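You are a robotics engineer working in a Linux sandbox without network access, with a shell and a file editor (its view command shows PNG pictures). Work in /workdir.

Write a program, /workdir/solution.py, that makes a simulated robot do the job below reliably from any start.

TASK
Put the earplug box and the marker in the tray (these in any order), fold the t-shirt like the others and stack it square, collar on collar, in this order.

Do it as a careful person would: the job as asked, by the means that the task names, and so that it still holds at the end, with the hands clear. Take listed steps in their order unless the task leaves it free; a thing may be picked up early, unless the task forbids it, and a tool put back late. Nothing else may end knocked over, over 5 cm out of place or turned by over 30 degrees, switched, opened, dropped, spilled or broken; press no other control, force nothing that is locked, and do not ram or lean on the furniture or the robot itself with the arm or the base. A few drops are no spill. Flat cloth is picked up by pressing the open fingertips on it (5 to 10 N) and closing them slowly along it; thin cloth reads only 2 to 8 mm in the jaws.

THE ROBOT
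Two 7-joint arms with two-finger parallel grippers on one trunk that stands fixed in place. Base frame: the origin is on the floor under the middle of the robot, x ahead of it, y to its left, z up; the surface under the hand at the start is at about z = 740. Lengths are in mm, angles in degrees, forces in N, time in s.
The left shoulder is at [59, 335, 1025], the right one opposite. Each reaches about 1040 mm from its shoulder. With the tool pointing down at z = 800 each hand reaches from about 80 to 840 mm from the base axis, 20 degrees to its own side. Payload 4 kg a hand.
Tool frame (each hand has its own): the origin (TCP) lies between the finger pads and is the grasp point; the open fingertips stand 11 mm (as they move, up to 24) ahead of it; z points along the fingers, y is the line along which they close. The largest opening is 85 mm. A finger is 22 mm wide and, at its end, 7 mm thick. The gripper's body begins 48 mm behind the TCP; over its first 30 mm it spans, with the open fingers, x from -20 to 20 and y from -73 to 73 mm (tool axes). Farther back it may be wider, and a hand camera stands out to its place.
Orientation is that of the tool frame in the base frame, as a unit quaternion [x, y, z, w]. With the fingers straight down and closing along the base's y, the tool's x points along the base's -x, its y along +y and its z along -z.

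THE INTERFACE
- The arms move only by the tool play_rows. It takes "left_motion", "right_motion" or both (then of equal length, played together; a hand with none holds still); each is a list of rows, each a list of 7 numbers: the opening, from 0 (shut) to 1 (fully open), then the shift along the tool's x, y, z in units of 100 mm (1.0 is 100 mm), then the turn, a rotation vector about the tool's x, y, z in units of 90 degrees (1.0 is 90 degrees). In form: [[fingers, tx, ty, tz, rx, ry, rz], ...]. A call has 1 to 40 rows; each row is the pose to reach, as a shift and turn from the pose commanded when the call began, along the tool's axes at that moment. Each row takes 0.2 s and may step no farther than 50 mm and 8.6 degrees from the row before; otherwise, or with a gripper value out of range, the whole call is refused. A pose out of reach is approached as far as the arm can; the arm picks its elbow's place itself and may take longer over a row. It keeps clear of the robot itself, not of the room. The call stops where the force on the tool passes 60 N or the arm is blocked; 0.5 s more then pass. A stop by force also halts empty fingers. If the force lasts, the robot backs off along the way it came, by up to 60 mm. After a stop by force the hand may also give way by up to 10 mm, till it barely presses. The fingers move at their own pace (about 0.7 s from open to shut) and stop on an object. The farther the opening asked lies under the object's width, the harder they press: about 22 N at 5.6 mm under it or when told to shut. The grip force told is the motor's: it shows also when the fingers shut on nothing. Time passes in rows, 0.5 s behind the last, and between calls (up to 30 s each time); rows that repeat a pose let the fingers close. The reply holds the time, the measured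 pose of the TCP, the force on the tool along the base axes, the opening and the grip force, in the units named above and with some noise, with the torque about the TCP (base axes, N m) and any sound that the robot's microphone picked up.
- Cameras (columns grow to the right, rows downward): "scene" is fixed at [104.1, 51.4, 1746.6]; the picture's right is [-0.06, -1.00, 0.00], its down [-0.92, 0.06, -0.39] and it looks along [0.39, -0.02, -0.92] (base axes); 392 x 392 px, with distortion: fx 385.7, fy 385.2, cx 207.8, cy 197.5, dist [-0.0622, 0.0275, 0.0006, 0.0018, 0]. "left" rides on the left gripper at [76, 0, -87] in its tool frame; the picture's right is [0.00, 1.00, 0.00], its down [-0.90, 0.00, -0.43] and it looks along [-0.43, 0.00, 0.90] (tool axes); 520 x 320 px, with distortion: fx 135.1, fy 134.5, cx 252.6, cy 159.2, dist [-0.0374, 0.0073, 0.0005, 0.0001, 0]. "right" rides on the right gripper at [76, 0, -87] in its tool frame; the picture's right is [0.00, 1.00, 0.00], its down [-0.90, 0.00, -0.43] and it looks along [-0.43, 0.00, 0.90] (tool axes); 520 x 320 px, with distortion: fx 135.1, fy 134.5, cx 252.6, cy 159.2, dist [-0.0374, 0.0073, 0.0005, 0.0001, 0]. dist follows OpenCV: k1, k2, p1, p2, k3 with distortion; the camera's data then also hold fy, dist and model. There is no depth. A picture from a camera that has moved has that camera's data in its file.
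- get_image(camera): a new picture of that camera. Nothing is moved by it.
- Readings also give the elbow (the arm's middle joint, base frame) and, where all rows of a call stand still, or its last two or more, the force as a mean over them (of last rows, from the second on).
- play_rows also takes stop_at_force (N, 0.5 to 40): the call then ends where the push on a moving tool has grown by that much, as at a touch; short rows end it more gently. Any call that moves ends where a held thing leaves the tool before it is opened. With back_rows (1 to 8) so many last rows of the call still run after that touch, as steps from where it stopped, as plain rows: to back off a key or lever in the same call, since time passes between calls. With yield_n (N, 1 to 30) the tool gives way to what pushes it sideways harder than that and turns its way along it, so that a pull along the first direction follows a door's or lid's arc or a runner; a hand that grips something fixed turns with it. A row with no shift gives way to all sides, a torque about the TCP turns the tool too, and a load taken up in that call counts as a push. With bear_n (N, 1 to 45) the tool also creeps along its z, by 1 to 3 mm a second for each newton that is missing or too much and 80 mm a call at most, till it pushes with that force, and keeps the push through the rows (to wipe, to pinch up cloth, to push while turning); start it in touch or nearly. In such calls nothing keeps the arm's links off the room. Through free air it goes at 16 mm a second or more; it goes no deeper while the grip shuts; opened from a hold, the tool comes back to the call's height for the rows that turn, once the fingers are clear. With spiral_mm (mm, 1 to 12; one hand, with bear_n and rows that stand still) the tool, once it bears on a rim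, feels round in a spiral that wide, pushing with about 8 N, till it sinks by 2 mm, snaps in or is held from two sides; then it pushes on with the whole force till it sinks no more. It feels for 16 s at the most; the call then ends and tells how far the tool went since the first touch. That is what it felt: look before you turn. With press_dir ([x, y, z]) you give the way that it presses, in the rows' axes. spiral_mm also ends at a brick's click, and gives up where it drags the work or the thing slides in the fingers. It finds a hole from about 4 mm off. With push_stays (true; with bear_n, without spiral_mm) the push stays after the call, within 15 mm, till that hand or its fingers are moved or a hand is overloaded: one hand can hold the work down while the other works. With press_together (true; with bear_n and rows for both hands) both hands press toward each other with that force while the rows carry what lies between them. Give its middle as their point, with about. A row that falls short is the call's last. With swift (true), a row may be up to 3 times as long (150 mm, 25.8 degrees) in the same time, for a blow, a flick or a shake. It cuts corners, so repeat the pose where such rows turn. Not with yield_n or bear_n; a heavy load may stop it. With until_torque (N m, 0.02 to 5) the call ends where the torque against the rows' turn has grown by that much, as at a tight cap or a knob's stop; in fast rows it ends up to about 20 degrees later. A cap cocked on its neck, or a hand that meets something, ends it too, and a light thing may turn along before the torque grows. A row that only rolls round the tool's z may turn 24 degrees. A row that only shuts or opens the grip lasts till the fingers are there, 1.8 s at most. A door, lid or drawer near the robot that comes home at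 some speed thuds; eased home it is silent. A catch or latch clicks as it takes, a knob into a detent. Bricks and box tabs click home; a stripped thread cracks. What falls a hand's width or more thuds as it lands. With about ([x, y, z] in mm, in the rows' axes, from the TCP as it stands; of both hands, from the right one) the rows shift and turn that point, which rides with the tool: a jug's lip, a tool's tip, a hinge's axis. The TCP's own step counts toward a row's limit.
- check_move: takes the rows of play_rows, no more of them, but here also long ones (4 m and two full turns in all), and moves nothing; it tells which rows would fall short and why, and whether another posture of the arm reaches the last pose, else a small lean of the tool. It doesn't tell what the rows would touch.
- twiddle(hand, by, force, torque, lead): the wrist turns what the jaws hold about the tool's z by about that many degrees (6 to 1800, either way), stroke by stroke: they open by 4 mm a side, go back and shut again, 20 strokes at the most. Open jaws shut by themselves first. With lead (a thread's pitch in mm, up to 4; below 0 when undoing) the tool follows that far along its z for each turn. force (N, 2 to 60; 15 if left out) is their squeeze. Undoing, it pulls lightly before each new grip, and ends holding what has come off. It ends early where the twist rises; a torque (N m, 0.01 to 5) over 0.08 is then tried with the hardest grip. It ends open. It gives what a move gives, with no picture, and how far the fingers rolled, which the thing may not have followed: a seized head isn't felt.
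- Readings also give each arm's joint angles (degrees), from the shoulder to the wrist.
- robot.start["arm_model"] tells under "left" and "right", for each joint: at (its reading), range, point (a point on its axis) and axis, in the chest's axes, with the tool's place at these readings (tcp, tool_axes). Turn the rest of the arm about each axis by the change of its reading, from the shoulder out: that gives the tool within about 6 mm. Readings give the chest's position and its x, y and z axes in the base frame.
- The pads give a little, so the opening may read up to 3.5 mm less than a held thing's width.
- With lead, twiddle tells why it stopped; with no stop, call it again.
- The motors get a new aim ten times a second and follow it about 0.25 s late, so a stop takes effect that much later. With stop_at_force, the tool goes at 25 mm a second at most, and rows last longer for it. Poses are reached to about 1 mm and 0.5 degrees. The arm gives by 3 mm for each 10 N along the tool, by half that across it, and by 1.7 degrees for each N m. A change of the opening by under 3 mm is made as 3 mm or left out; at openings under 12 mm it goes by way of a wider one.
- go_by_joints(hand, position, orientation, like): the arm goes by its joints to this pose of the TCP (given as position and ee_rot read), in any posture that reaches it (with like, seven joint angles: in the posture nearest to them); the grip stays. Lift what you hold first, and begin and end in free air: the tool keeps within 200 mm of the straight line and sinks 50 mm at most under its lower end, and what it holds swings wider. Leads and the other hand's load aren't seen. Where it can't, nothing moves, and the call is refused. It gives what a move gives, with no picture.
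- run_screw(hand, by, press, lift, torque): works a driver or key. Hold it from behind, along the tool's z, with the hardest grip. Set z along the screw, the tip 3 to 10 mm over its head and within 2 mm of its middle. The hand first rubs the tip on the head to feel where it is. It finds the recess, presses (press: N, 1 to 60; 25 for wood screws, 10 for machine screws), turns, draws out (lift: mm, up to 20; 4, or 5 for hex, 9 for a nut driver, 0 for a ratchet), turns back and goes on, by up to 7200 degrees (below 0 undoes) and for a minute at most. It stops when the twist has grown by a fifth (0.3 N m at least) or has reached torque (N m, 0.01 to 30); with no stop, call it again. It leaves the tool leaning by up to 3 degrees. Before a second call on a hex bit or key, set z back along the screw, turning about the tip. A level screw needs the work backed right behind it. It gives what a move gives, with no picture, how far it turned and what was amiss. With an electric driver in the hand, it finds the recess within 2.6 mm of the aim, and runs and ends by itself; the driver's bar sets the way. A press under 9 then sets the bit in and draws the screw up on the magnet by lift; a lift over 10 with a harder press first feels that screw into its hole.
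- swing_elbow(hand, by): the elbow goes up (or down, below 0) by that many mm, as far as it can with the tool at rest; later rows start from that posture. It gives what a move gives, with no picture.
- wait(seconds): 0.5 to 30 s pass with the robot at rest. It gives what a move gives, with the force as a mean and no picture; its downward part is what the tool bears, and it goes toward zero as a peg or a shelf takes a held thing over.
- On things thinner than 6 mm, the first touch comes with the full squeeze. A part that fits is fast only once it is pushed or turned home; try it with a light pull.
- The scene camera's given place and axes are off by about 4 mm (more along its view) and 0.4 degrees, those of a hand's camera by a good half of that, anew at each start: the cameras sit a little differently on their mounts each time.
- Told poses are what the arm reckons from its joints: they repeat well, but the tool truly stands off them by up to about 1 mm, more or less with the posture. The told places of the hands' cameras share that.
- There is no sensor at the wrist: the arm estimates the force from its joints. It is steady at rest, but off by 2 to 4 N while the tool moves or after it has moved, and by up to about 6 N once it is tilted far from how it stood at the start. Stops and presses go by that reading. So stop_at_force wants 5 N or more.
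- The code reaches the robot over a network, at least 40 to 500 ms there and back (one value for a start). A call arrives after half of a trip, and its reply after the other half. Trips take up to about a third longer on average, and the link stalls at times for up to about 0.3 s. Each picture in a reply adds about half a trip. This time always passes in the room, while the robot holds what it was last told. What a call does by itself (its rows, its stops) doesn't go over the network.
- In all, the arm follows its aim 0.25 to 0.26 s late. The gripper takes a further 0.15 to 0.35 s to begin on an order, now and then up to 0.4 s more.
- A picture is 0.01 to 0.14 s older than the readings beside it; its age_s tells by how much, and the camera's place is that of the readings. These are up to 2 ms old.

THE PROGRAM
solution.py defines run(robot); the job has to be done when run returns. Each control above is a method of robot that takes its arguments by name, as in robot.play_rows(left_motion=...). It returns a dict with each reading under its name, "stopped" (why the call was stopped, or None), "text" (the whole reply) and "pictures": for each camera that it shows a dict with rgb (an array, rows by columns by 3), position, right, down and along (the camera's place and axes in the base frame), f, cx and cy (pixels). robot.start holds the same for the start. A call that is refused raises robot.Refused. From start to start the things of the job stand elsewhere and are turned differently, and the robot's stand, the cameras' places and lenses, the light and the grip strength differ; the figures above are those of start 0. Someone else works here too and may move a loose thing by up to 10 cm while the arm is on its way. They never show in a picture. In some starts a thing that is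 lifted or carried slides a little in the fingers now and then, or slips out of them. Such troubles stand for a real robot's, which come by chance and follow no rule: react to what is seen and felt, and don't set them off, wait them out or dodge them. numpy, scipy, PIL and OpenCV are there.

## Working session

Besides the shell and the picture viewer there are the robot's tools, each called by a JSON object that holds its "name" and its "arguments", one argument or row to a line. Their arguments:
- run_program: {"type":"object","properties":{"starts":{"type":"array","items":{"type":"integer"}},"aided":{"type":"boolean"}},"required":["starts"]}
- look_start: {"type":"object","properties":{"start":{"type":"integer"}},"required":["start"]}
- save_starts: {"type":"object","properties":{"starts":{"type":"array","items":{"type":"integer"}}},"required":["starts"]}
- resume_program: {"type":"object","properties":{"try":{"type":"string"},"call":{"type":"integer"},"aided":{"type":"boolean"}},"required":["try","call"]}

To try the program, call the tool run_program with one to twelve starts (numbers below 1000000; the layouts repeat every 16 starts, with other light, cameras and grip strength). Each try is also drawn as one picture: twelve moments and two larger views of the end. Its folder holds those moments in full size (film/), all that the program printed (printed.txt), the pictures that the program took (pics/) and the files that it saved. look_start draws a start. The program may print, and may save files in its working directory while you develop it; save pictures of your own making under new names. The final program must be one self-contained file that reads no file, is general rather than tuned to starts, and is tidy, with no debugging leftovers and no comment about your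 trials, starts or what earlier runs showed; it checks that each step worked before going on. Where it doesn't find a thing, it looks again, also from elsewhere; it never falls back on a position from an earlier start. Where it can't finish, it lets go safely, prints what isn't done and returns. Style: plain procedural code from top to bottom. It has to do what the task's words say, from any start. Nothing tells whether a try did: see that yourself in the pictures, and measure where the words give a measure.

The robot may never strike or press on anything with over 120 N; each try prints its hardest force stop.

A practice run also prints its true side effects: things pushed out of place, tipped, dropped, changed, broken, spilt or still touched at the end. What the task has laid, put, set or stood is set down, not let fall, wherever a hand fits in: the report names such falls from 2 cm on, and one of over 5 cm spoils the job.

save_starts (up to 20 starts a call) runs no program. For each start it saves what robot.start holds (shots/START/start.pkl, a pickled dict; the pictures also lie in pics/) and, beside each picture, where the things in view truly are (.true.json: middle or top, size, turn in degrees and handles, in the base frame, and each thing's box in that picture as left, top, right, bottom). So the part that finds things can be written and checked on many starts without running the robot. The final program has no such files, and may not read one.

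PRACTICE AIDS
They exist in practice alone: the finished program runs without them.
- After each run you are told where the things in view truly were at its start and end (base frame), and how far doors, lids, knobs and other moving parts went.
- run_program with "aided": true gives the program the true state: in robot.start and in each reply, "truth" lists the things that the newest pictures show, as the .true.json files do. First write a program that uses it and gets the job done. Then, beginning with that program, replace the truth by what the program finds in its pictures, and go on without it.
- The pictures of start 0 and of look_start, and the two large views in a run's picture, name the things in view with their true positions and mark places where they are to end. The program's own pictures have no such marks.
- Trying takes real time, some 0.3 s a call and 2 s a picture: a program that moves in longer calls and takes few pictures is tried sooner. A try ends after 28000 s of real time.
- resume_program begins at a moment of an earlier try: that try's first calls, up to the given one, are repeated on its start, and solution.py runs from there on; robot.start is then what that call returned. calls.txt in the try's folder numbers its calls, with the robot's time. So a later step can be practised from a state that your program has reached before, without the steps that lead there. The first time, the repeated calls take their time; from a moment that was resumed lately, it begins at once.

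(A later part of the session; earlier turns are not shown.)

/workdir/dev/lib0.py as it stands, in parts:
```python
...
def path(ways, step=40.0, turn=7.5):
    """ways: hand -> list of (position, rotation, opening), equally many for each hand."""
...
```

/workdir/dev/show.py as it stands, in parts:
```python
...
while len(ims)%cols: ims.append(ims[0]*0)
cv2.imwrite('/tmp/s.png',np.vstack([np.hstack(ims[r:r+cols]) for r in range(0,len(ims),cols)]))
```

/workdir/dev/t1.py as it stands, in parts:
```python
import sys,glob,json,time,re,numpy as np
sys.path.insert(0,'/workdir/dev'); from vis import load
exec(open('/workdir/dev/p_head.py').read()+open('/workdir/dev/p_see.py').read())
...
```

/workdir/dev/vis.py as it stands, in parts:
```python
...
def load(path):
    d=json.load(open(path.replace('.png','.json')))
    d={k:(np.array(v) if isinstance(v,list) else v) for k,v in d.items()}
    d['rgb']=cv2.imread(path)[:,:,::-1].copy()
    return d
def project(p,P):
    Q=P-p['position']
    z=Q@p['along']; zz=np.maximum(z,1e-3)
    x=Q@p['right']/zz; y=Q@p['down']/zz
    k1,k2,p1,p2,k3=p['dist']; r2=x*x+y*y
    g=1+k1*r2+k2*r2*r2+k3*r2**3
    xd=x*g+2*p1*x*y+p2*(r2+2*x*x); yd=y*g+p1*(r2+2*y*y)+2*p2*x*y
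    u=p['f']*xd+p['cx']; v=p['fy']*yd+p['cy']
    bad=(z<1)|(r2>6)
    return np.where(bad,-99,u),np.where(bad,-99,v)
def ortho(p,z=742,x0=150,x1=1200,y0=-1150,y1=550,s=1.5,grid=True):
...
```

{"name": "run_program", "arguments": {
  "starts": [1,3,4,5,7,8,9,10,11,12,13,14],
  "aided": true
}}

```text
start 1: the program ran to its end; ended at 401 s after 180 calls; force stops 0; side effects: none; picture: runs/014_start1/film.png
truly, at the start (base frame, mm): earplug box middle [321.0, 70.0, 751.0], turned -39.0 degrees; tray inside top [381.0, 245.0, 744.0], turned -95.0 degrees; marker middle [447.0, 79.0, 749.0], turned 16.0 degrees; red t-shirt middle [694.0, -223.0, 742.0], its own corners (two of the hem, then the upper outer ends) [[370.0, -526.0, 742.0], [292.0, -35.0, 742.0], [817.0, 163.0, 741.0], [930.0, -552.0, 741.0]], the middle of its top edge [1003.0, -174.0, 742.0], 100% lying open; tray middle [381.0, 245.0, 755.0], turned -95.0 degrees
truly, at the end (base frame, mm): earplug box middle [378.0, 263.0, 763.0], turned -6.0 degrees; tray inside top [378.0, 234.0, 744.0], turned -96.0 degrees; marker middle [375.0, 241.0, 753.0], turned -6.0 degrees; red t-shirt middle [666.0, -722.0, 790.0], its own corners (two of the hem, then the upper outer ends) [[818.0, -653.0, 787.0], [826.0, -801.0, 781.0], [724.0, -784.0, 797.0], [727.0, -786.0, 805.0]], the middle of its top edge [848.0, -723.0, 781.0], 30% lying open; tray middle [378.0, 234.0, 755.0], turned -96.0 degrees; folded red t-shirt middle [701.0, -727.0, 769.0], turned -89.0 degrees; folded red t-shirt middle [702.0, -725.0, 750.0], turned -89.0 degrees
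Trying again: the tray was lost from sight.
crash

start 3: the program ran to its end; ended at 324 s after 173 calls; force stops 0; side effects: none; picture: runs/014_start3/film.png
truly, at the start (base frame, mm): earplug box middle [377.0, 118.0, 751.0], turned -53.0 degrees; tray inside top [415.0, 249.0, 744.0], turned -74.0 degrees; marker middle [510.0, 136.0, 749.0], turned -3.0 degrees; red t-shirt middle [694.0, -223.0, 742.0], its own corners (two of the hem, then the upper outer ends) [[370.0, -526.0, 742.0], [292.0, -35.0, 742.0], [817.0, 163.0, 741.0], [930.0, -552.0, 741.0]], the middle of its top edge [1003.0, -174.0, 742.0], 100% lying open; tray middle [415.0, 249.0, 755.0], turned -74.0 degrees
truly, at the end (base frame, mm): earplug box middle [413.0, 263.0, 755.0], turned 16.0 degrees; tray inside top [419.0, 234.0, 744.0], turned -74.0 degrees; marker middle [420.0, 219.0, 753.0], turned 16.0 degrees; red t-shirt middle [630.0, -732.0, 792.0], its own corners (two of the hem, then the upper outer ends) [[758.0, -626.0, 792.0], [778.0, -763.0, 781.0], [639.0, -806.0, 800.0], [702.0, -796.0, 808.0]], the middle of its top edge [815.0, -697.0, 781.0], 29% lying open; tray middle [419.0, 234.0, 755.0], turned -74.0 degrees; folded red t-shirt middle [661.0, -725.0, 769.0], turned -86.0 degrees; folded red t-shirt middle [665.0, -728.0, 750.0], turned -87.0 degrees
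Trying again: the tray was lost from sight.
crash

start 4: the program ran to its end; ended at 328 s after 179 calls; force stops 0; side effects: none; picture: runs/014_start4/film.png
truly, at the start (base frame, mm): earplug box middle [444.0, 25.0, 751.0], turned -87.0 degrees; tray inside top [465.0, 273.0, 744.0], turned -63.0 degrees; marker middle [548.0, 89.0, 749.0], turned -6.0 degrees; red t-shirt middle [694.0, -223.0, 742.0], its own corners (two of the hem, then the upper outer ends) [[370.0, -526.0, 742.0], [292.0, -34.0, 742.0], [816.0, 163.0, 741.0], [931.0, -551.0, 741.0]], the middle of its top edge [1003.0, -173.0, 742.0], 100% lying open; tray middle [465.0, 273.0, 755.0], turned -63.0 degrees
truly, at the end (base frame, mm): earplug box middle [461.0, 285.0, 755.0], turned 26.0 degrees; tray inside top [472.0, 260.0, 744.0], turned -63.0 degrees; marker middle [476.0, 239.0, 753.0], turned 26.0 degrees; red t-shirt middle [607.0, -707.0, 793.0], its own corners (two of the hem, then the upper outer ends) [[759.0, -637.0, 783.0], [726.0, -736.0, 781.0], [619.0, -823.0, 794.0], [678.0, -779.0, 806.0]], the middle of its top edge [799.0, -688.0, 781.0], 28% lying open; tray middle [472.0, 260.0, 755.0], turned -63.0 degrees; folded red t-shirt middle [648.0, -701.0, 769.0], turned -91.0 degrees
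Trying again: the tray was lost from sight.
crash

start 5: the program ran to its end; ended at 333 s after 167 calls; force stops 0; side effects: none; picture: runs/014_start5/film.png
truly, at the start (base frame, mm): earplug box middle [333.0, 60.0, 751.0], turned -85.0 degrees; tray inside top [381.0, 263.0, 744.0], turned -70.0 degrees; marker middle [452.0, 113.0, 749.0], turned -32.0 degrees; red t-shirt middle [694.0, -223.0, 742.0], its own corners (two of the hem, then the upper outer ends) [[370.0, -526.0, 742.0], [292.0, -34.0, 742.0], [816.0, 163.0, 741.0], [931.0, -551.0, 741.0]], the middle of its top edge [1003.0, -173.0, 742.0], 100% lying open; tray middle [381.0, 263.0, 755.0], turned -70.0 degrees
truly, at the end (base frame, mm): earplug box middle [376.0, 276.0, 762.0], turned 21.0 degrees; tray inside top [386.0, 250.0, 744.0], turned -70.0 degrees; marker middle [386.0, 250.0, 753.0], turned -159.0 degrees; red t-shirt middle [586.0, -718.0, 790.0], its own corners (two of the hem, then the upper outer ends) [[738.0, -648.0, 793.0], [729.0, -770.0, 781.0], [616.0, -822.0, 793.0], [642.0, -794.0, 805.0]], the middle of its top edge [770.0, -706.0, 781.0], 30% lying open; tray middle [386.0, 250.0, 755.0], turned -70.0 degrees; folded red t-shirt middle [608.0, -723.0, 769.0], turned -90.0 degrees; folded red t-shirt middle [613.0, -725.0, 750.0], turned -91.0 degrees
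Trying again: the tray was lost from sight.
crash

start 7: the program ran to its end; ended at 271 s after 145 calls; force stops 0; side effects: ws pile was pushed out of place; picture: runs/014_start7/film.png
truly, at the start (base frame, mm): earplug box middle [453.0, 65.0, 751.0], turned -32.0 degrees; tray inside top [383.0, 264.0, 744.0], turned -44.0 degrees; marker middle [583.0, 92.0, 749.0], turned 21.0 degrees; red t-shirt middle [694.0, -223.0, 742.0], its own corners (two of the hem, then the upper outer ends) [[370.0, -526.0, 742.0], [292.0, -35.0, 742.0], [817.0, 163.0, 741.0], [930.0, -552.0, 741.0]], the middle of its top edge [1003.0, -174.0, 742.0], 100% lying open; tray middle [383.0, 264.0, 755.0], turned -44.0 degrees
truly, at the end (base frame, mm): earplug box middle [372.0, 277.0, 763.0], turned 45.0 degrees; tray inside top [391.0, 256.0, 744.0], turned -45.0 degrees; marker middle [385.0, 257.0, 753.0], turned 45.0 degrees; red t-shirt middle [545.0, -54.0, 752.0], its own corners (two of the hem, then the upper outer ends) [[690.0, -86.0, 753.0], [681.0, 50.0, 752.0], [606.0, -106.0, 755.0], [611.0, -94.0, 761.0]], the middle of its top edge [736.0, -59.0, 742.0], 28% lying open; folded red t-shirt middle [572.0, -385.0, 769.0], turned -78.0 degrees; folded red t-shirt middle [578.0, -390.0, 750.0], turned -80.0 degrees; tray middle [391.0, 256.0, 755.0], turned -45.0 degrees
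Trying again: the tray was lost from sight.
Stopped: an edge of the cloth is not where it should be.
Not done: the t-shirt is not folded and stacked.

start 8: the program ran to its end; ended at 368 s after 174 calls; force stops 0; side effects: none; picture: runs/014_start8/film.png
truly, at the start (base frame, mm): earplug box middle [340.0, 40.0, 751.0], turned -85.0 degrees; tray inside top [385.0, 252.0, 744.0], turned -96.0 degrees; marker middle [449.0, 105.0, 749.0], turned -28.0 degrees; red t-shirt middle [694.0, -223.0, 742.0], its own corners (two of the hem, then the upper outer ends) [[370.0, -526.0, 742.0], [292.0, -35.0, 742.0], [817.0, 163.0, 741.0], [930.0, -552.0, 741.0]], the middle of its top edge [1003.0, -174.0, 742.0], 100% lying open; tray middle [385.0, 252.0, 755.0], turned -96.0 degrees
truly, at the end (base frame, mm): earplug box middle [387.0, 269.0, 755.0], turned -7.0 degrees; tray inside top [383.0, 237.0, 744.0], turned -97.0 degrees; marker middle [378.0, 239.0, 753.0], turned 173.0 degrees; red t-shirt middle [588.0, -736.0, 791.0], its own corners (two of the hem, then the upper outer ends) [[727.0, -637.0, 784.0], [733.0, -715.0, 781.0], [677.0, -750.0, 792.0], [661.0, -790.0, 806.0]], the middle of its top edge [757.0, -683.0, 781.0], 28% lying open; tray middle [383.0, 237.0, 755.0], turned -97.0 degrees; folded red t-shirt middle [624.0, -715.0, 769.0], turned -72.0 degrees; folded red t-shirt middle [632.0, -716.0, 750.0], turned -75.0 degrees
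Trying again: the tray was lost from sight.
crash

start 9: the program ran to its end; ended at 295 s after 135 calls; force stops 0; side effects: ws pile was pushed out of place; picture: runs/014_start9/film.png
truly, at the start (base frame, mm): earplug box middle [378.0, 101.0, 751.0], turned -36.0 degrees; tray inside top [384.0, 252.0, 744.0], turned -62.0 degrees; marker middle [540.0, 83.0, 749.0], turned 28.0 degrees; red t-shirt middle [694.0, -223.0, 742.0], its own corners (two of the hem, then the upper outer ends) [[370.0, -526.0, 742.0], [292.0, -35.0, 742.0], [817.0, 163.0, 741.0], [930.0, -552.0, 741.0]], the middle of its top edge [1003.0, -174.0, 742.0], 100% lying open; tray middle [384.0, 252.0, 755.0], turned -62.0 degrees
truly, at the end (base frame, mm): earplug box middle [371.0, 275.0, 755.0], turned 29.0 degrees; tray inside top [384.0, 252.0, 744.0], turned -62.0 degrees; marker middle [391.0, 231.0, 753.0], turned 29.0 degrees; red t-shirt middle [548.0, -48.0, 750.0], its own corners (two of the hem, then the upper outer ends) [[703.0, -94.0, 750.0], [699.0, 50.0, 748.0], [602.0, -91.0, 756.0], [593.0, 24.0, 756.0]], the middle of its top edge [733.0, -29.0, 742.0], 30% lying open; folded red t-shirt middle [572.0, -378.0, 769.0], turned -81.0 degrees; folded red t-shirt middle [577.0, -382.0, 750.0], turned -82.0 degrees
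Stopped: an edge of the cloth is not where it should be.
While letting go: a move ended early (out of reach).
Not done: the t-shirt is not folded and stacked.

start 10: the program ran to its end; ended at 359 s after 187 calls; force stops 0; side effects: none; picture: runs/014_start10/film.png
truly, at the start (base frame, mm): earplug box middle [388.0, 90.0, 751.0], turned -55.0 degrees; tray inside top [401.0, 279.0, 744.0], turned -112.0 degrees; marker middle [602.0, 123.0, 749.0], turned -6.0 degrees; red t-shirt middle [694.0, -223.0, 742.0], its own corners (two of the hem, then the upper outer ends) [[370.0, -526.0, 742.0], [292.0, -34.0, 742.0], [816.0, 163.0, 741.0], [931.0, -551.0, 741.0]], the middle of its top edge [1003.0, -173.0, 742.0], 100% lying open; tray middle [401.0, 279.0, 755.0], turned -112.0 degrees
truly, at the end (base frame, mm): earplug box middle [412.0, 305.0, 755.0], turned -24.0 degrees; tray inside top [401.0, 279.0, 744.0], turned -112.0 degrees; marker middle [396.0, 259.0, 753.0], turned 158.0 degrees; red t-shirt middle [552.0, -684.0, 791.0], its own corners (two of the hem, then the upper outer ends) [[714.0, -628.0, 785.0], [689.0, -774.0, 781.0], [532.0, -786.0, 794.0], [604.0, -765.0, 801.0]], the middle of its top edge [737.0, -697.0, 781.0], 28% lying open; tray middle [401.0, 279.0, 755.0], turned -112.0 degrees; folded red t-shirt middle [586.0, -697.0, 769.0], turned -100.0 degrees; folded red t-shirt middle [589.0, -697.0, 750.0], turned -101.0 degrees
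crash

start 11: the program ran to its end; ended at 104 s after 75 calls; force stops 0; side effects: none; picture: runs/014_start11/film.png
truly, at the start (base frame, mm): earplug box middle [385.0, 140.0, 751.0], turned -76.0 degrees; tray inside top [433.0, 269.0, 744.0], turned -68.0 degrees; marker middle [485.0, 64.0, 749.0], turned -8.0 degrees; red t-shirt middle [694.0, -223.0, 742.0], its own corners (two of the hem, then the upper outer ends) [[370.0, -526.0, 742.0], [292.0, -35.0, 742.0], [817.0, 163.0, 741.0], [930.0, -552.0, 741.0]], the middle of its top edge [1003.0, -174.0, 742.0], 100% lying open; tray middle [433.0, 269.0, 755.0], turned -68.0 degrees
truly, at the end (base frame, mm): earplug box middle [385.0, 140.0, 751.0], turned -76.0 degrees; tray inside top [433.0, 270.0, 744.0], turned -68.0 degrees; marker middle [440.0, 249.0, 753.0], turned 23.0 degrees; red t-shirt middle [694.0, -223.0, 742.0], its own corners (two of the hem, then the upper outer ends) [[370.0, -526.0, 742.0], [292.0, -35.0, 742.0], [817.0, 163.0, 741.0], [930.0, -552.0, 741.0]], the middle of its top edge [1003.0, -174.0, 742.0], 100% lying open; tray middle [433.0, 270.0, 755.0], turned -68.0 degrees; folded red t-shirt middle [694.0, -748.0, 769.0], turned -82.0 degrees; folded red t-shirt middle [700.0, -742.0, 750.0], turned -84.0 degrees
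Trying again: the fingers came down on something beside the earplug box.
Trying again: the fingers came down on something beside the earplug box.
Trying again: the fingers came down on something beside the earplug box.
Trying again: the fingers came down on something beside the earplug box.
Trying again: the fingers came down on something beside the earplug box.
Trying again: the fingers came down on something beside the earplug box.
Trying again: the fingers came down on something beside the earplug box.
Not done: the earplug box is not in the tray; the t-shirt is not folded and stacked.

start 12: the program ran to its end; ended at 111 s after 82 calls; force stops 0; side effects: none; picture: runs/014_start12/film.png
truly, at the start (base frame, mm): earplug box middle [346.0, 16.0, 751.0], turned -36.0 degrees; tray inside top [421.0, 264.0, 744.0], turned -73.0 degrees; marker middle [546.0, 116.0, 749.0], turned 9.0 degrees; red t-shirt middle [694.0, -223.0, 742.0], its own corners (two of the hem, then the upper outer ends) [[370.0, -526.0, 742.0], [292.0, -34.0, 742.0], [816.0, 163.0, 741.0], [931.0, -551.0, 741.0]], the middle of its top edge [1003.0, -173.0, 742.0], 100% lying open; tray middle [421.0, 264.0, 755.0], turned -73.0 degrees
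truly, at the end (base frame, mm): earplug box middle [414.0, 288.0, 755.0], turned 17.0 degrees; tray inside top [421.0, 264.0, 744.0], turned -73.0 degrees; marker middle [546.0, 116.0, 749.0], turned 9.0 degrees; red t-shirt middle [694.0, -223.0, 742.0], its own corners (two of the hem, then the upper outer ends) [[370.0, -526.0, 742.0], [292.0, -34.0, 742.0], [817.0, 163.0, 741.0], [931.0, -551.0, 741.0]], the middle of its top edge [1003.0, -173.0, 742.0], 100% lying open; tray middle [421.0, 264.0, 755.0], turned -73.0 degrees; folded red t-shirt middle [646.0, -724.0, 769.0], turned -86.0 degrees; folded red t-shirt middle [652.0, -718.0, 750.0], turned -89.0 degrees
Trying again: the marker has moved.
Trying again: the marker has moved.
Trying again: the marker has moved.
Trying again: the marker has moved.
Trying again: the marker has moved.
Trying again: the marker has moved.
Trying again: the marker has moved.
Not done: the marker is not in the tray; the t-shirt is not folded and stacked.

start 13: the program ran to its end; ended at 345 s after 180 calls; force stops 0; side effects: none; picture: runs/014_start13/film.png
truly, at the start (base frame, mm): earplug box middle [373.0, 141.0, 751.0], turned -89.0 degrees; tray inside top [438.0, 282.0, 744.0], turned -61.0 degrees; marker middle [540.0, 50.0, 749.0], turned 16.0 degrees; red t-shirt middle [694.0, -223.0, 742.0], its own corners (two of the hem, then the upper outer ends) [[370.0, -526.0, 742.0], [292.0, -34.0, 742.0], [816.0, 163.0, 741.0], [931.0, -551.0, 741.0]], the middle of its top edge [1003.0, -173.0, 742.0], 100% lying open; tray middle [438.0, 282.0, 755.0], turned -61.0 degrees
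truly, at the end (base frame, mm): earplug box middle [430.0, 295.0, 763.0], turned 30.0 degrees; tray inside top [444.0, 269.0, 744.0], turned -61.0 degrees; marker middle [438.0, 273.0, 753.0], turned 30.0 degrees; red t-shirt middle [626.0, -714.0, 792.0], its own corners (two of the hem, then the upper outer ends) [[771.0, -626.0, 793.0], [753.0, -714.0, 781.0], [644.0, -803.0, 797.0], [689.0, -776.0, 805.0]], the middle of its top edge [811.0, -695.0, 781.0], 30% lying open; tray middle [444.0, 269.0, 755.0], turned -61.0 degrees; folded red t-shirt middle [655.0, -716.0, 769.0], turned -86.0 degrees; folded red t-shirt middle [661.0, -719.0, 750.0], turned -87.0 degrees
Trying again: the tray was lost from sight.
crash

start 14: the program ran to its end; ended at 384 s after 175 calls; force stops 0; side effects: none; picture: runs/014_start14/film.png
truly, at the start (base frame, mm): earplug box middle [389.0, 124.0, 751.0], turned -33.0 degrees; tray inside top [451.0, 271.0, 744.0], turned -92.0 degrees; marker middle [528.0, 104.0, 749.0], turned 11.0 degrees; red t-shirt middle [694.0, -223.0, 742.0], its own corners (two of the hem, then the upper outer ends) [[370.0, -526.0, 742.0], [292.0, -35.0, 742.0], [817.0, 163.0, 741.0], [930.0, -552.0, 741.0]], the middle of its top edge [1003.0, -174.0, 742.0], 100% lying open; tray middle [451.0, 271.0, 755.0], turned -92.0 degrees
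truly, at the end (base frame, mm): earplug box middle [448.0, 290.0, 755.0], turned -4.0 degrees; tray inside top [450.0, 259.0, 744.0], turned -93.0 degrees; marker middle [446.0, 259.0, 753.0], turned -4.0 degrees; red t-shirt middle [600.0, -719.0, 789.0], its own corners (two of the hem, then the upper outer ends) [[754.0, -638.0, 796.0], [761.0, -761.0, 781.0], [684.0, -784.0, 788.0], [654.0, -788.0, 804.0]], the middle of its top edge [777.0, -700.0, 781.0], 30% lying open; tray middle [450.0, 259.0, 755.0], turned -93.0 degrees; folded red t-shirt middle [630.0, -720.0, 769.0], turned -86.0 degrees; folded red t-shirt middle [636.0, -721.0, 750.0], turned -87.0 degrees
Trying again: the tray was lost from sight.
crash
```

```bash
cd /workdir && tail -22 runs/014_start1/log.txt | cut -c1-200; head -62 runs/014_start1/log.txt | cut -c1-190
```

```text
#178 slide_pile/push_pile t=397 real 13 n=5  | r [675, -554, 880, 92, 1, -20] F[2, 0, 0] w84.9 e[367, -484, 1268]
#179 slide_pile/survey/travel t=400 real 2 n=8  | r [706, -733, 1041, 99, 17, -11] F[1, 1, 2] w84.9 e[331, -555, 1255]
#180 p180_survey_right top 817.0 neck [848.0, -723.0]
   locate pile with the shirt [683.8, -720.9, -0.4] 0.95
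   NOTE pushed [ 706. -734.    2.] [ 684. -721.   -0.]
   NOTE end [ 706.03851918 -733.54054       1.86767894]
Traceback (most recent call last):
  File "solution.py", line 846, in run
    real_run(Spy(robot))
    ~~~~~~~~^^^^^^^^^^^^
  File "solution.py", line 727, in run
    fold_and_stack(tray)
    ~~~~~~~~~~~~~~^^^^^^
  File "solution.py", line 716, in fold_and_stack
    note("end", home)
    ~~~~^^^^^^^^^^^^^
  File "solution.py", line 823, in note
    log("   truth", {k: (t["centre"], t.get("yaw")) for k, t in D["truth"].items() if k != "red t-shirt"})
                         ~^^^^^^^^^^
KeyError: 'centre'

wall 3605.362444162369
start 1 {}
#1  t=2 real 2 n=7  | r [520, -480, 1030, 130, 0, 0] F[2, 0, 0] w85.2 e[208, -460, 1397]
#2 fill_tray/find_things/travel t=4 real 1 n=4  | l [480, 150, 1029, -180, 0, 0] F[-1, 0, 1] w85.2 e[269, 381, 1387]
#3 p003_find_things_left top 746.0 neck [1003.0, -174.0]
   locate tray [378.2, 246.5, -5.6] 0.96 [381.0, 245.0, 755.0] -95.0
   locate earplug box [318.4, 71.3, -39.1] 0.87 [321.0, 70.0, 751.0] -39.0
   locate marker [446.2, 79.6, 16.2] 0.89 [447.0, 79.0, 749.0] 16.0
#4 fill_tray/put_in_tray/travel t=9 real 3 n=9  | l [319, 72, 880, -129, 0, 0] F[2, 0, 0] w76.9 e[224, 296, 1411]
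#5 fill_tray/put_in_tray/hover t=10 real 2 n=2  | l [318, 71, 816, -129, 0, 0] F[-1, 1, 0] w76.9 e[263, 266, 1388]
#6 p006_hover_left top 746.0 neck [1003.0, -174.0]
   locate earplug box [319.6, 72.0, -39.6] 0.94 [321.0, 70.0, 751.0] -39.0
#7 fill_tray/put_in_tray t=12 real 2 n=1  | l [320, 72, 784, -130, 0, 0] F[-1, 2, 0] w76.9 e[281, 249, 1374]
#8 fill_tray/put_in_tray t=14 real 3 n=1  | l [319, 73, 744, -130, 0, 0] F[0, 0, 0] w76.9 e[300, 220, 1353]
#9 p009_put_in_tray_left top 746.0 neck [1003.0, -174.0]
   locate earplug box [319.6, 72.7, -39.6] 0.97 [321.0, 70.0, 751.0] -39.0
#10 fill_tray/put_in_tray t=17 real 3 n=1  | l [321, 72, 744, -130, 0, 0] F[-1, 0, 4] w53.9 e[300, 221, 1353]
#11 fill_tray/put_in_tray t=18 real 3 n=3  | l [319, 72, 785, -130, 0, 0] F[-1, 1, -1] w53.9 e[280, 250, 1375]
#12 fill_tray/put_in_tray/hover t=20 real 4 n=6  | l [379, 272, 787, -95, 0, 0] F[1, 1, 0] w53.9 e[259, 367, 1394]
#13 p013_hover_left top 746.0 neck [1003.0, -174.0]
   locate tray [377.9, 245.4, -5.8] 0.82 [381.0, 245.0, 755.0] -95.0
#14 fill_tray/put_in_tray t=22 real 2 n=1  | l [381, 270, 785, -96, 0, 0] F[1, 0, -1] w53.9 e[263, 366, 1392]
#15 fill_tray/put_in_tray t=25 real 4 n=1  | l [379, 269, 748, -96, 0, 0] F[0, 0, 1] w53.9 e[296, 351, 1373]
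#16 fill_tray/put_in_tray t=27 real 2 n=1  | l [379, 270, 748, -96, 0, 0] F[0, 0, 1] w65.1 e[296, 351, 1373]
#17 fill_tray/put_in_tray t=28 real 2 n=4  | l [380, 270, 851, -96, 0, 0] F[0, 1, 0] w65.1 e[199, 376, 1419]
#18 fill_tray/find_things/travel t=32 real 4 n=13  | l [481, 151, 1029, -180, 0, 0] F[-1, 1, -1] w83.1 e[263, 377, 1390]
#19 p019_find_things_left top 746.0 neck [1003.0, -174.0]
   locate tray [377.9, 246.7, -5.6] 0.97 [381.0, 245.0, 755.0] -95.0
   locate earplug box [377.3, 273.6, -6.7] 0.92 [379.0, 269.0, 755.0] -6.0
   locate marker [446.2, 80.0, 16.3] 0.90 [447.0, 79.0, 749.0] 16.0
#20 fill_tray/put_in_tray/travel t=36 real 3 n=6  | l [446, 81, 880, -164, 0, 0] F[0, 1, 0] w35.3 e[309, 319, 1364]
#21 fill_tray/put_in_tray/hover t=37 real 1 n=2  | l [446, 79, 816, -163, 0, 0] F[-1, 0, -1] w35.3 e[339, 306, 1339]
#22 p022_hover_left top 746.0 neck [1003.0, -174.0]
   locate marker [448.8, 81.0, 15.7] 0.88 [447.0, 79.0, 749.0] 16.0
#23 fill_tray/put_in_tray t=39 real 2 n=1  | l [449, 81, 785, -164, 0, 0] F[-2, 0, 0] w35.3 e[353, 296, 1325]
#24 fill_tray/put_in_tray t=42 real 2 n=1  | l [449, 81, 744, -164, 0, 0] F[0, 0, 0] w35.3 e[372, 285, 1304]
#25 p025_put_in_tray_left top 746.0 neck [1003.0, -174.0]
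   locate marker [452.5, 82.2, 15.4] 0.84 [447.0, 79.0, 749.0] 16.0
#26 fill_tray/put_in_tray t=44 real 2 n=1  | l [450, 81, 744, -164, 0, 0] F[1, -1, 1] w17.7 e[372, 285, 1303]
#27 fill_tray/put_in_tray t=46 real 2 n=3  | l [448, 81, 788, -164, 0, 0] F[-2, -1, -2] w17.7 e[353, 299, 1325]
#28 fill_tray/put_in_tray/hover t=48 real 3 n=5  | l [375, 223, 787, -185, 0, 0] F[-1, -1, 0] w17.7 e[296, 400, 1366]
#29 p029_hover_left top 746.0 neck [1003.0, -174.0]
   locate tray None 0.55 [381.0, 245.0, 755.0] -95.0
#30 fill_tray/let_go t=50 real 2 n=1  | l [376, 223, 787, -185, 0, 0] F[-2, 0, -1] w17.7 e[296, 400, 1366]
#31 fill_tray/let_go t=52 real 4 n=1 stopped in row 1 (left hand): the force on the tool changed by as much as was asked; the commanded pose now lies on the row's line, as far along as the t
#32 fill_tray/let_go t=54 real 2 n=1  | l [376, 224, 748, -185, 0, 0] F[1, 2, 0] w37.5 e[326, 382, 1347]
#33 fill_tray/let_go t=56 real 3 n=6  | l [375, 223, 900, -185, 0, 0] F[0, 0, -1] w39.7 e[207, 423, 1408] | r [520, -480, 1030, 130, 0, 0] F[2, 0, 1] w85.2 e[208, -460, 1397]
#34 fill_tray/find_things/travel t=58 real 3 n=7  | l [480, 151, 1029, -180, 0, 0] F[-2, 0, 0] w85.2 e[268, 382, 1387]
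#35 p035_find_things_left top 746.0 neck [1003.0, -174.0]
   locate tray [375.8, 234.6, -6.0] 0.67 [378.0, 234.0, 755.0] -96.0
   locate earplug box [374.6, 270.0, -5.7] 0.92 [378.0, 263.0, 763.0] -6.0
   locate marker [372.4, 241.9, -8.2] 0.73 [375.0, 241.0, 753.0] -6.0
#36 swing {'hand': 'left', 'by': 31.15499132476566} [268.1, 382.0, 1386.9] [220.1, 320.0, 1414.2] [5.6, 22.8, -26.3, 79.1, 9.9, 80.4, 148.5] []
#37 park_left/travel t=68 real 6 n=22  | l [400, 270, 930, -20, 0, 0] F[-2, 0, 1] w85.2 e[144, 317, 1437]
#38 survey/travel t=71 real 3 n=6  | r [659, -401, 1041, 99, 0, 0] F[0, 1, 0] w85.2 e[349, -411, 1319]
#39 p039_survey_right top 746.0 neck [1003.0, -174.0]
#40 survey/travel t=74 real 3 n=9  | r [611, -99, 1038, 99, 0, 0] F[2, 2, 0] w85.2 e[346, -260, 1326]
#41 p041_survey_right top 746.0 neck [1003.0, -174.0]
   locate flat shirt [326.7, -275.9, 8.6] 0.99
#42 fold_left_side/travel t=79 real 5 n=13  | l [642, 176, 900, 10, 0, 0] F[0, 1, -2] w40.3 e[345, 234, 1319] | r [388, -145, 899, 9, 0, 0] F[2, 2, 2] w40.3 e[183, -285, 1425]
#43 fold_left_side/take t=81 real 2 n=4  | l [785, 175, 831, -2, 7, -4] F[-2, -1, -1] w40.3 e[437, 253, 1195] | r [311, -42, 832, 9, 0, 0] F[2, 0, -1] w37.2 e[200, -212, 1404]
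#44 p044_take_left top 746.0 neck [1003.0, -174.0]
#45 p045_take_right top 746.0 neck [1003.0, -174.0]
```

```bash
cd /workdir && for k in 1 3 4 5 7 8 9 10 13 14; do echo "=== $k $(head -1 runs/014_start$k/log.txt | cut -c7-)"; grep -E "NOTE pinch|!!" runs/014_start$k/log.txt | sed 's/   NOTE pinch //; s/[{}()'"'"']//g' | cut -c1-200 | tr '\n' ';'; echo; grep -E "survey_right top|laid_right" runs/014_start$k/log.txt | awk '{printf "%s ", $4}'; echo; grep -E "NOTE (strip|packet|drawn|left edge)" -A0 runs/014_start$k/log.txt | sed 's/np.float64//g' | cut -c8-150; done
```

```text
=== 1 1 {}
left: sleeve, 3.7, right: side, 3.7;left: side, 4.7;right: sleeve, 2.5;right: sleeve, 2.5;left: hem, 5.3, right: hem, 6.5;left: hem, 6.5;left: packet, 6.8;left: packet, 8.4;right: packet, 8.1;right: packet, 7.8;
746.0 746.0 763.0 763.0 767.0 777.0 777.0 777.0 777.0 777.0 817.0 817.0 
 left edge [[640. 141.]

 strip [294.6 -87.6   7.8] {'left': (145.23245050690392), 'right': (-141.88105078041553)} [146.0325902  142.82728374]

 drawn [  68.1 -121.5    7.2] 663.4622482689364 [142.51017425 139.05825307]

 packet [562.9 -64.9   9. ] [153.77877344 149.68865755] -183.1152166371283 188.88714659876294
=== 3 3 {'sleeve': {'bite': 46}, 'hem': {'most': 20}, 'side2': 45, 'apart': 14, 'packet': {'most': 26}}
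left: sleeve, 4.3, right: side, 4.7;left: side, 4.0;right: sleeve, 3.1;left: hem, 4.0, right: hem, 6.8;left: hem, 5.3;left: packet, 7.1;left: packet, 6.8;right: packet, 8.4;right: packet, 8.4;
746.0 746.0 763.0 763.0 763.0 782.0 782.0 782.0 782.0 782.0 818.0 818.0 
 left edge [[640. 139.]

 strip [295.2 -97.1   9. ] {'left': (143.98251550892988), 'right': (-146.58210765856964)} [147.69420591 139.1071541 ]

 drawn [  65.8 -110.8    7.1] 662.0070604383945 [141.52093754 136.91011151]

 packet [561.2 -50.5   9.5] [145.72560023 147.80288337] -182.67835849523544 189.12344450751942
=== 4 4 {'at_cuff': 45, 'hem': {'most': 20}, 'side2': 60, 'apart': 14, 'packet': {'bite': 55}}
left: sleeve, 2.5, right: side, 3.2;left: sleeve, 6.1;left: side, 4.0;right: sleeve, 3.6;left: hem, 6.5, right: hem, 5.1;right: hem, 6.8;left: packet, 9.1;left: packet, 9.1;right: packet, 8.0;right: packet, 8.7;     !! left hand out of reach, approached as far as the arm can: row 5 row 5: the arm would meet the other arm; short by 2.0 mm and 5.0 degrees [74.6, 65.6, 10.9, 41.3, 13.3, 65.7, -84.7] [-22.2, 63.;     !! left hand out of reach, approached as far as the arm can: row 1 row 1: the arm would meet the other arm; short by 2.0 mm and 5.0 degrees [74.9, 66.3, 11.2, 39.9, 13.5, 67.1, -85.1] [-22.2, 63.;
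746.0 746.0 766.0 766.0 763.0 791.0 791.0 791.0 791.0 791.0 827.0 827.0 
 left edge [[640. 139.]

 strip [294.2 -81.9   8.4] {'left': (143.0306218266487), 'right': (-144.86669903567858)} [144.45456475 134.88534527]

 drawn [  66.1 -103.6    6.8] 677.7929530047945 [136.56051278 132.29863347]

 packet [566.3 -45.1   8.3] [142.67265772 132.8984531 ] -183.90925657749176 190.75251564010978
=== 5 5 {'sleeve': {'bite': 28}, 'spread': 10, 'packet': {'bite': 30}}
left: sleeve, 2.9, right: side, 3.5;left: side, 5.1;right: sleeve, 2.9;left: hem, 8.0, right: hem, 7.2;left: packet, 8.3;left: packet, 6.7;right: packet, 7.7;right: packet, 7.2;
746.0 746.0 764.0 764.0 764.0 776.0 776.0 776.0 776.0 776.0 822.0 821.0 
 left edge [[640. 142.]

 strip [283.5 -70.6   8.6] {'left': (137.9934392720461), 'right': (-141.54305010090272)} [144.39386946 138.14987996]

 drawn [ 56.2 -98.1   7.1] 665.6397879471381 [140.1372118  137.12600252]

 packet [556.2 -36.9   8.3] [154.36938881 143.67608494] -177.45165941119194 181.1039146149738
=== 7 7 {'at_cuff': 45, 'sleeve': {'bite': 46}, 'hem': {'force': 14}, 'packet': {'force': 16}}
left: sleeve, 5.1, right: side, 5.1;left: side, 4.0;right: sleeve, 6.1;left: hem, 6.5, right: hem, 4.4;right: hem, 6.5;left: packet, 8.4;left: packet, 8.0;right: packet, 6.8;
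746.0 746.0 760.0 760.0 779.0 780.0 780.0 780.0 780.0 780.0 
 left edge [[640. 138.]

 strip [300.9 -83.4   8.7] {'left': (145.88909480614322), 'right': (-145.8863452076912)} [145.53174175 124.62934419]

 drawn [  74.  -114.1    7.5] 667.5299246609211 [131.56515596 123.61344948]

 packet [573.3 -51.7  10.6] [144.29034306 146.66348078] -181.10446459054947 195.99102498590946
=== 8 8 {'sleeve': {'most': 0}, 'hem': {'bite': 46}, 'packet': {'most': 14, 'thick': 6}}
left: sleeve, 2.7, right: side, 4.4;left: sleeve, 3.7;left: side, 3.7;right: sleeve, 4.1;left: hem, 7.1, right: hem, 6.8;left: packet, 7.5;left: packet, 8.5;right: packet, 7.1;right: packet, 7.1;
746.0 746.0 762.0 762.0 763.0 790.0 790.0 790.0 790.0 790.0 819.0 818.0 
 left edge [[640. 144.]

 strip [283.9 -91.8   8.4] {'left': (144.2973271459341), 'right': (-143.50868571052948)} [145.27119871 141.86595933]

 drawn [  54.6 -106.     7.2] 684.0503660422914 [144.03397673 142.26996103]

 packet [562.6 -44.    6.1] [148.00312725 147.09828792] -178.86103627085686 183.60387890785933
=== 9 9 {'arc': 0.65, 'spread': 16, 'packet': {'lift': 14, 'most': 26}}
left: sleeve, 2.9, right: side, 4.0;left: side, 5.2;right: sleeve, 2.3;right: sleeve, 2.9;left: hem, 5.2, right: hem, 7.6;left: hem, 4.0;left: packet, 7.2;     !! left hand out of reach, approached as far as the arm can: row 2 row 2: the arm would meet the other arm; short by 23.0 mm and 0.0 degrees [85.1, 66.5, 25.2, 42.0, 15.8, 82.9, -84.0] [-30.3, 53;
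746.0 746.0 761.0 761.0 762.0 779.0 779.0 779.0 779.0 779.0 
 left edge [[640. 139.]

 strip [298.  -78.1   7.8] {'left': (145.39694073796272), 'right': (-144.57542768716812)} [146.26395813 141.80265506]

 drawn [ 69.3 -93.9   5.8] 667.3851850846161 [143.12645258 138.90188793]

 packet [568.9 -52.6   8.1] [154.08230064 153.46541115] -182.35678325717646 187.96188029274344
=== 10 10 {'arc': 0.92, 'side2': 45, 'apart': 14, 'hem': {'bite': 24}, 'packet': {'bite': 55, 'most': 26, 'force': 16}}
left: sleeve, 2.6, right: side, 5.9;left: sleeve, 3.3;left: side, 4.0;right: sleeve, 2.3;right: sleeve, 2.3;left: hem, 4.3, right: hem, 4.3;left: hem, 5.0, right: hem, 3.6;left: packet, 7.6;left: packet, 7.9;right: packet, 8.2;right: packet, 8.9;
746.0 746.0 764.0 764.0 767.0 784.0 784.0 784.0 784.0 784.0 819.0 818.0 
 left edge [[640. 138.]

 strip [294.3 -64.3   8.1] {'left': (148.5616574138403), 'right': (-139.65502160456447)} [146.89123025 140.01241356]

 drawn [ 67.5 -96.4   7.9] 668.8308110045535 [142.00757882 138.15377286]

 packet [566.6 -30.8   9.1] [150.72974176 142.99128721] -183.53424091637135 188.57916233936947
=== 13 13 {'sleeve': {'force': 12}, 'hem': {'out': 14}, 'packet': {'out': 20}}
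left: sleeve, 2.9, right: side, 3.2;left: side, 5.5;right: sleeve, 2.0;right: sleeve, 2.3;left: hem, 5.5, right: hem, 6.4;left: hem, 6.1;left: packet, 6.7;left: packet, 7.5;right: packet, 8.1;right: packet, 7.5;
746.0 746.0 761.0 761.0 770.0 781.0 781.0 781.0 781.0 781.0 818.0 818.0 
 left edge [[640. 138.]

 strip [288.9 -76.5   8.1] {'left': (144.9158679842949), 'right': (-143.51402488113806)} [145.05286321 138.87781071]

 drawn [ 60.7 -98.7   7.7] 668.2767485805921 [141.71327039 138.60526284]

 packet [565.8 -39.4   6.6] [148.97337331 146.3234424 ] -180.31168714165688 183.9857607758359
=== 14 14 {'side2': 45, 'apart': 14, 'spread': 10, 'z3': 16, 'stroke3': 70}
left: sleeve, 4.0, right: side, 5.0;left: side, 5.3;right: sleeve, 4.0;left: hem, 4.3, right: hem, 5.0;left: hem, 4.3, right: hem, 6.3;left: packet, 6.9;left: packet, 8.2;right: packet, 6.9;right: packet, 7.6;
746.0 746.0 762.0 762.0 762.0 781.0 781.0 781.0 781.0 781.0 812.0 812.0 
 left edge [[640. 140.]

 strip [288.3 -75.2   7.9] {'left': (145.48459368757904), 'right': (-143.1346098780632)} [146.72046656 140.84580246]

 drawn [  61.  -102.9    6.9] 668.3820581053219 [141.96844169 141.92899165]

 packet [559.7 -49.1   9.1] [154.23566329 152.9114275 ] -180.00249131023884 184.17831781932284
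```

```bash
cd /workdir && cat > dev/grid.py <<'E'
"""grid.py RUNNO cols pattern nth box z [starts]: top-down crop of the nth picture matching pattern in each start"""
import sys,glob,os,re; sys.path.insert(0,'/workdir/dev')
from vis import *
run,cols,pat,nth=sys.argv[1],int(sys.argv[2]),sys.argv[3],[int(a) for a in sys.argv[4].split(',')]
mode=sys.argv[5]; ims=[]
dirs=sorted(glob.glob(f'/workdir/runs/{run}_*'),key=lambda d:int(re.findall(r'\d+',d)[-1]))
if len(sys.argv)>7: dirs=[d for k in sys.argv[7].split(',') for d in dirs if d.endswith('start'+k)]
for d in dirs:
  for pt in pat.split(','):
    fs=sorted(glob.glob(f'{d}/p[0-9]*_{pt}*.png'))
    for n in nth:
        try: f=fs[n]
        except IndexError: continue
        if mode.startswith('raw'):
            v=[int(a) for a in mode[3:].split(',')] if len(mode)>3 else [0,520,0,320]
            im=cv2.imread(f)[v[2]:v[3],v[0]:v[1]]; k=float(sys.argv[6]); im=cv2.resize(im,None,fx=k,fy=k,interpolation=cv2.INTER_CUBIC)
        else:
            p=load(f); v=[float(a) for a in mode.split(',')]
            if len(v)==3:
                c=np.array(p['position'])[:2]; v=[c[0]-v[0],c[0]+v[0],c[1]-v[1]-76,c[1]+v[1]-76,v[2]]
            im=ortho(p,z=float(sys.argv[6]),**dict(zip(('x0','x1','y0','y1','s'),v)))
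        g=im.astype(np.float32); im=np.clip(g*min(2.0,200/np.percentile(g[:,:,2],85)),0,255).astype(np.uint8)
        cv2.putText(im,d.split('_')[-1][5:]+' '+os.path.basename(f)[:-4],(3,im.shape[0]-5),0,.4,(255,255,255)); ims.append(im)
H=max(i.shape[0] for i in ims);W=max(i.shape[1] for i in ims)
ims=[np.pad(i,((0,H-i.shape[0]),(0,W-i.shape[1]),(0,0))) for i in ims]
while len(ims)%cols: ims.append(ims[0]*0)
cv2.imwrite('/tmp/s.png',np.vstack([np.hstack(ims[r:r+cols]) for r in range(0,len(ims),cols)]))
E
cat dev/vis.py; ls runs/014_start1/*.png | xargs -n1 basename | tr '\n' ' '; python3 dev/grid.py 014 4 laid_ 0 230,190,1.15 790
```

```text
import numpy as np, cv2, json, pickle
def load(path):
    d=json.load(open(path.replace('.png','.json')))
    d={k:(np.array(v) if isinstance(v,list) else v) for k,v in d.items()}
    d['rgb']=cv2.imread(path)[:,:,::-1].copy()
    return d
def project(p,P):
    Q=P-p['position']
    z=Q@p['along']; zz=np.maximum(z,1e-3)
    x=Q@p['right']/zz; y=Q@p['down']/zz
    k1,k2,p1,p2,k3=p['dist']; r2=x*x+y*y
    g=1+k1*r2+k2*r2*r2+k3*r2**3
    xd=x*g+2*p1*x*y+p2*(r2+2*x*x); yd=y*g+p1*(r2+2*y*y)+2*p2*x*y
    u=p['f']*xd+p['cx']; v=p['fy']*yd+p['cy']
    bad=(z<1)|(r2>6)
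    return np.where(bad,-99,u),np.where(bad,-99,v)
def ortho(p,z=742,x0=150,x1=1200,y0=-1150,y1=550,s=1.5,grid=True):
    xs=np.arange(x1,x0,-s); ys=np.arange(y1,y0,-s)
    X,Y=np.meshgrid(xs,ys,indexing='ij')
    u,v=project(p,np.stack([X,Y,np.full_like(X,z,dtype=float)],-1))
    im=cv2.remap(p['rgb'][:,:,::-1].copy(),u.astype('f4'),v.astype('f4'),cv2.INTER_CUBIC)
    if grid:
        for x in range(int(np.ceil(x0/100))*100,int(x1),100):
            r=int((x1-x)/s); im[r:r+1,::4]=(0,255,255); cv2.putText(im,str(x),(0,r),0,0.4,(0,255,255))
        for y in range(int(np.ceil(y0/100))*100,int(y1),100):
            c=int((y1-y)/s); im[::4,c:c+1]=(0,255,255); cv2.putText(im,str(y),(c,12),0,0.4,(0,255,255))
    return im
film.png p003_find_things_left.png p006_hover_left.png p009_put_in_tray_left.png p013_hover_left.png p019_find_things_left.png p022_hover_left.png p025_put_in_tray_left.png p029_hover_left.png p035_find_things_left.png p039_survey_right.png p041_survey_right.png p044_take_left.png p045_take_right.png p048_pinch_left.png p049_pinch_right.png p055_survey_right.png p057_survey_right.png p060_take_left.png p063_pinch_left.png p067_take_right.png p070_pinch_right.png p073_take_right.png p076_pinch_right.png p086_survey_right.png p089_take_left.png p090_take_right.png p093_pinch_left.png p094_pinch_right.png p097_take_left.png p100_pinch_left.png p102_fold_in_half_right.png p108_survey_right.png p110_survey_right.png p117_survey_right.png p124_survey_right.png p126_survey_right.png p129_take_left.png p132_pinch_left.png p135_take_left.png p138_pinch_left.png p142_take_right.png p145_pinch_right.png p148_take_right.png p151_pinch_right.png p153_flip0_left.png p154_flip0_right.png p156_flip1_left.png p157_flip1_right.png p159_flip2_left.png p160_flip2_right.png p169_laid_right.png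 p171_laidR_right.png p173_laidL_right.png p180_survey_right.png 
```

View /tmp/s.png

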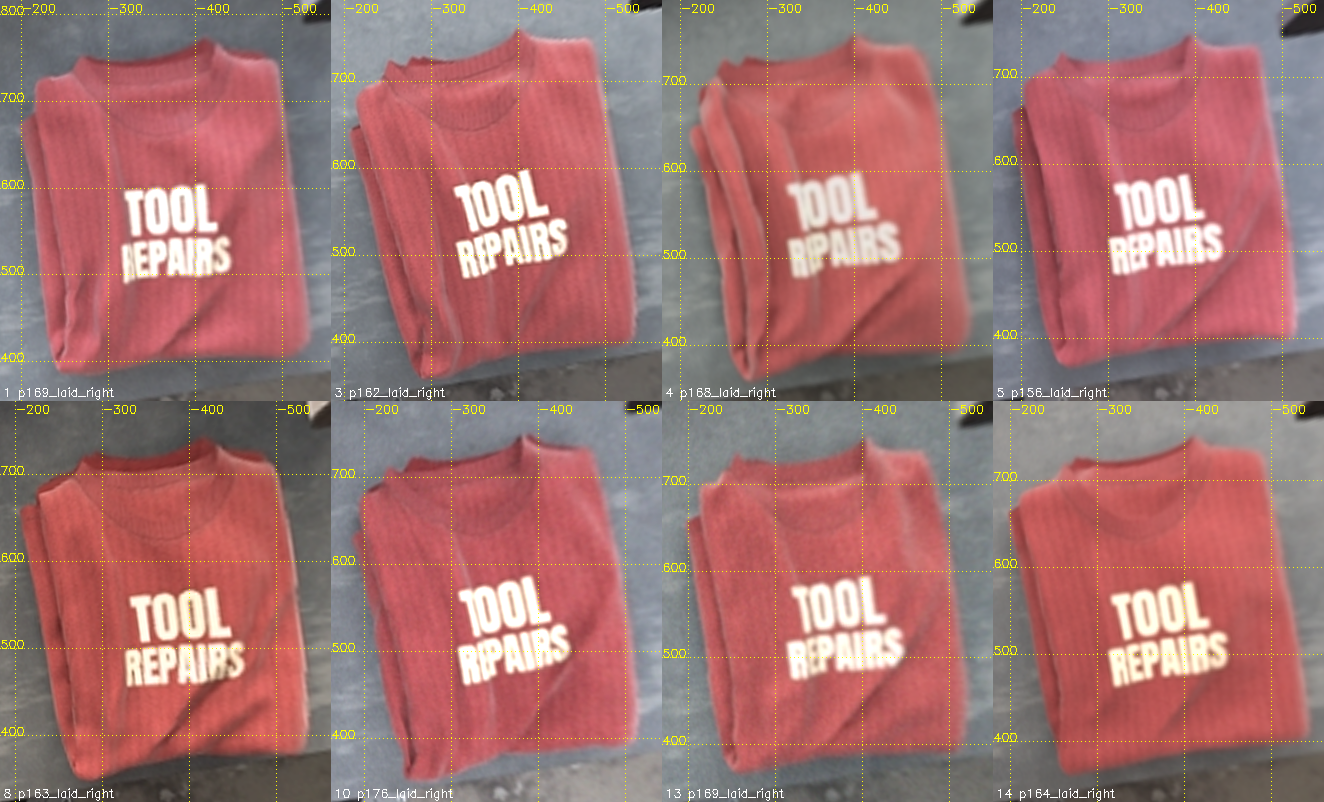

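```bash
cd /workdir && python3 dev/grid.py 014 4 laidR,laidL 0 raw130,390,0,170 1.3 1,3,5,8,10,14 && cp /tmp/s.png /tmp/s1.png && python3 dev/grid.py 014 5 survey 4 230,1030,-290,230,1.9 748 && cp /tmp/s.png /tmp/s2.png && python3 dev/grid.py 014 5 survey 5 340,800,-240,150,1.45 755
```

```text
(no output)
```

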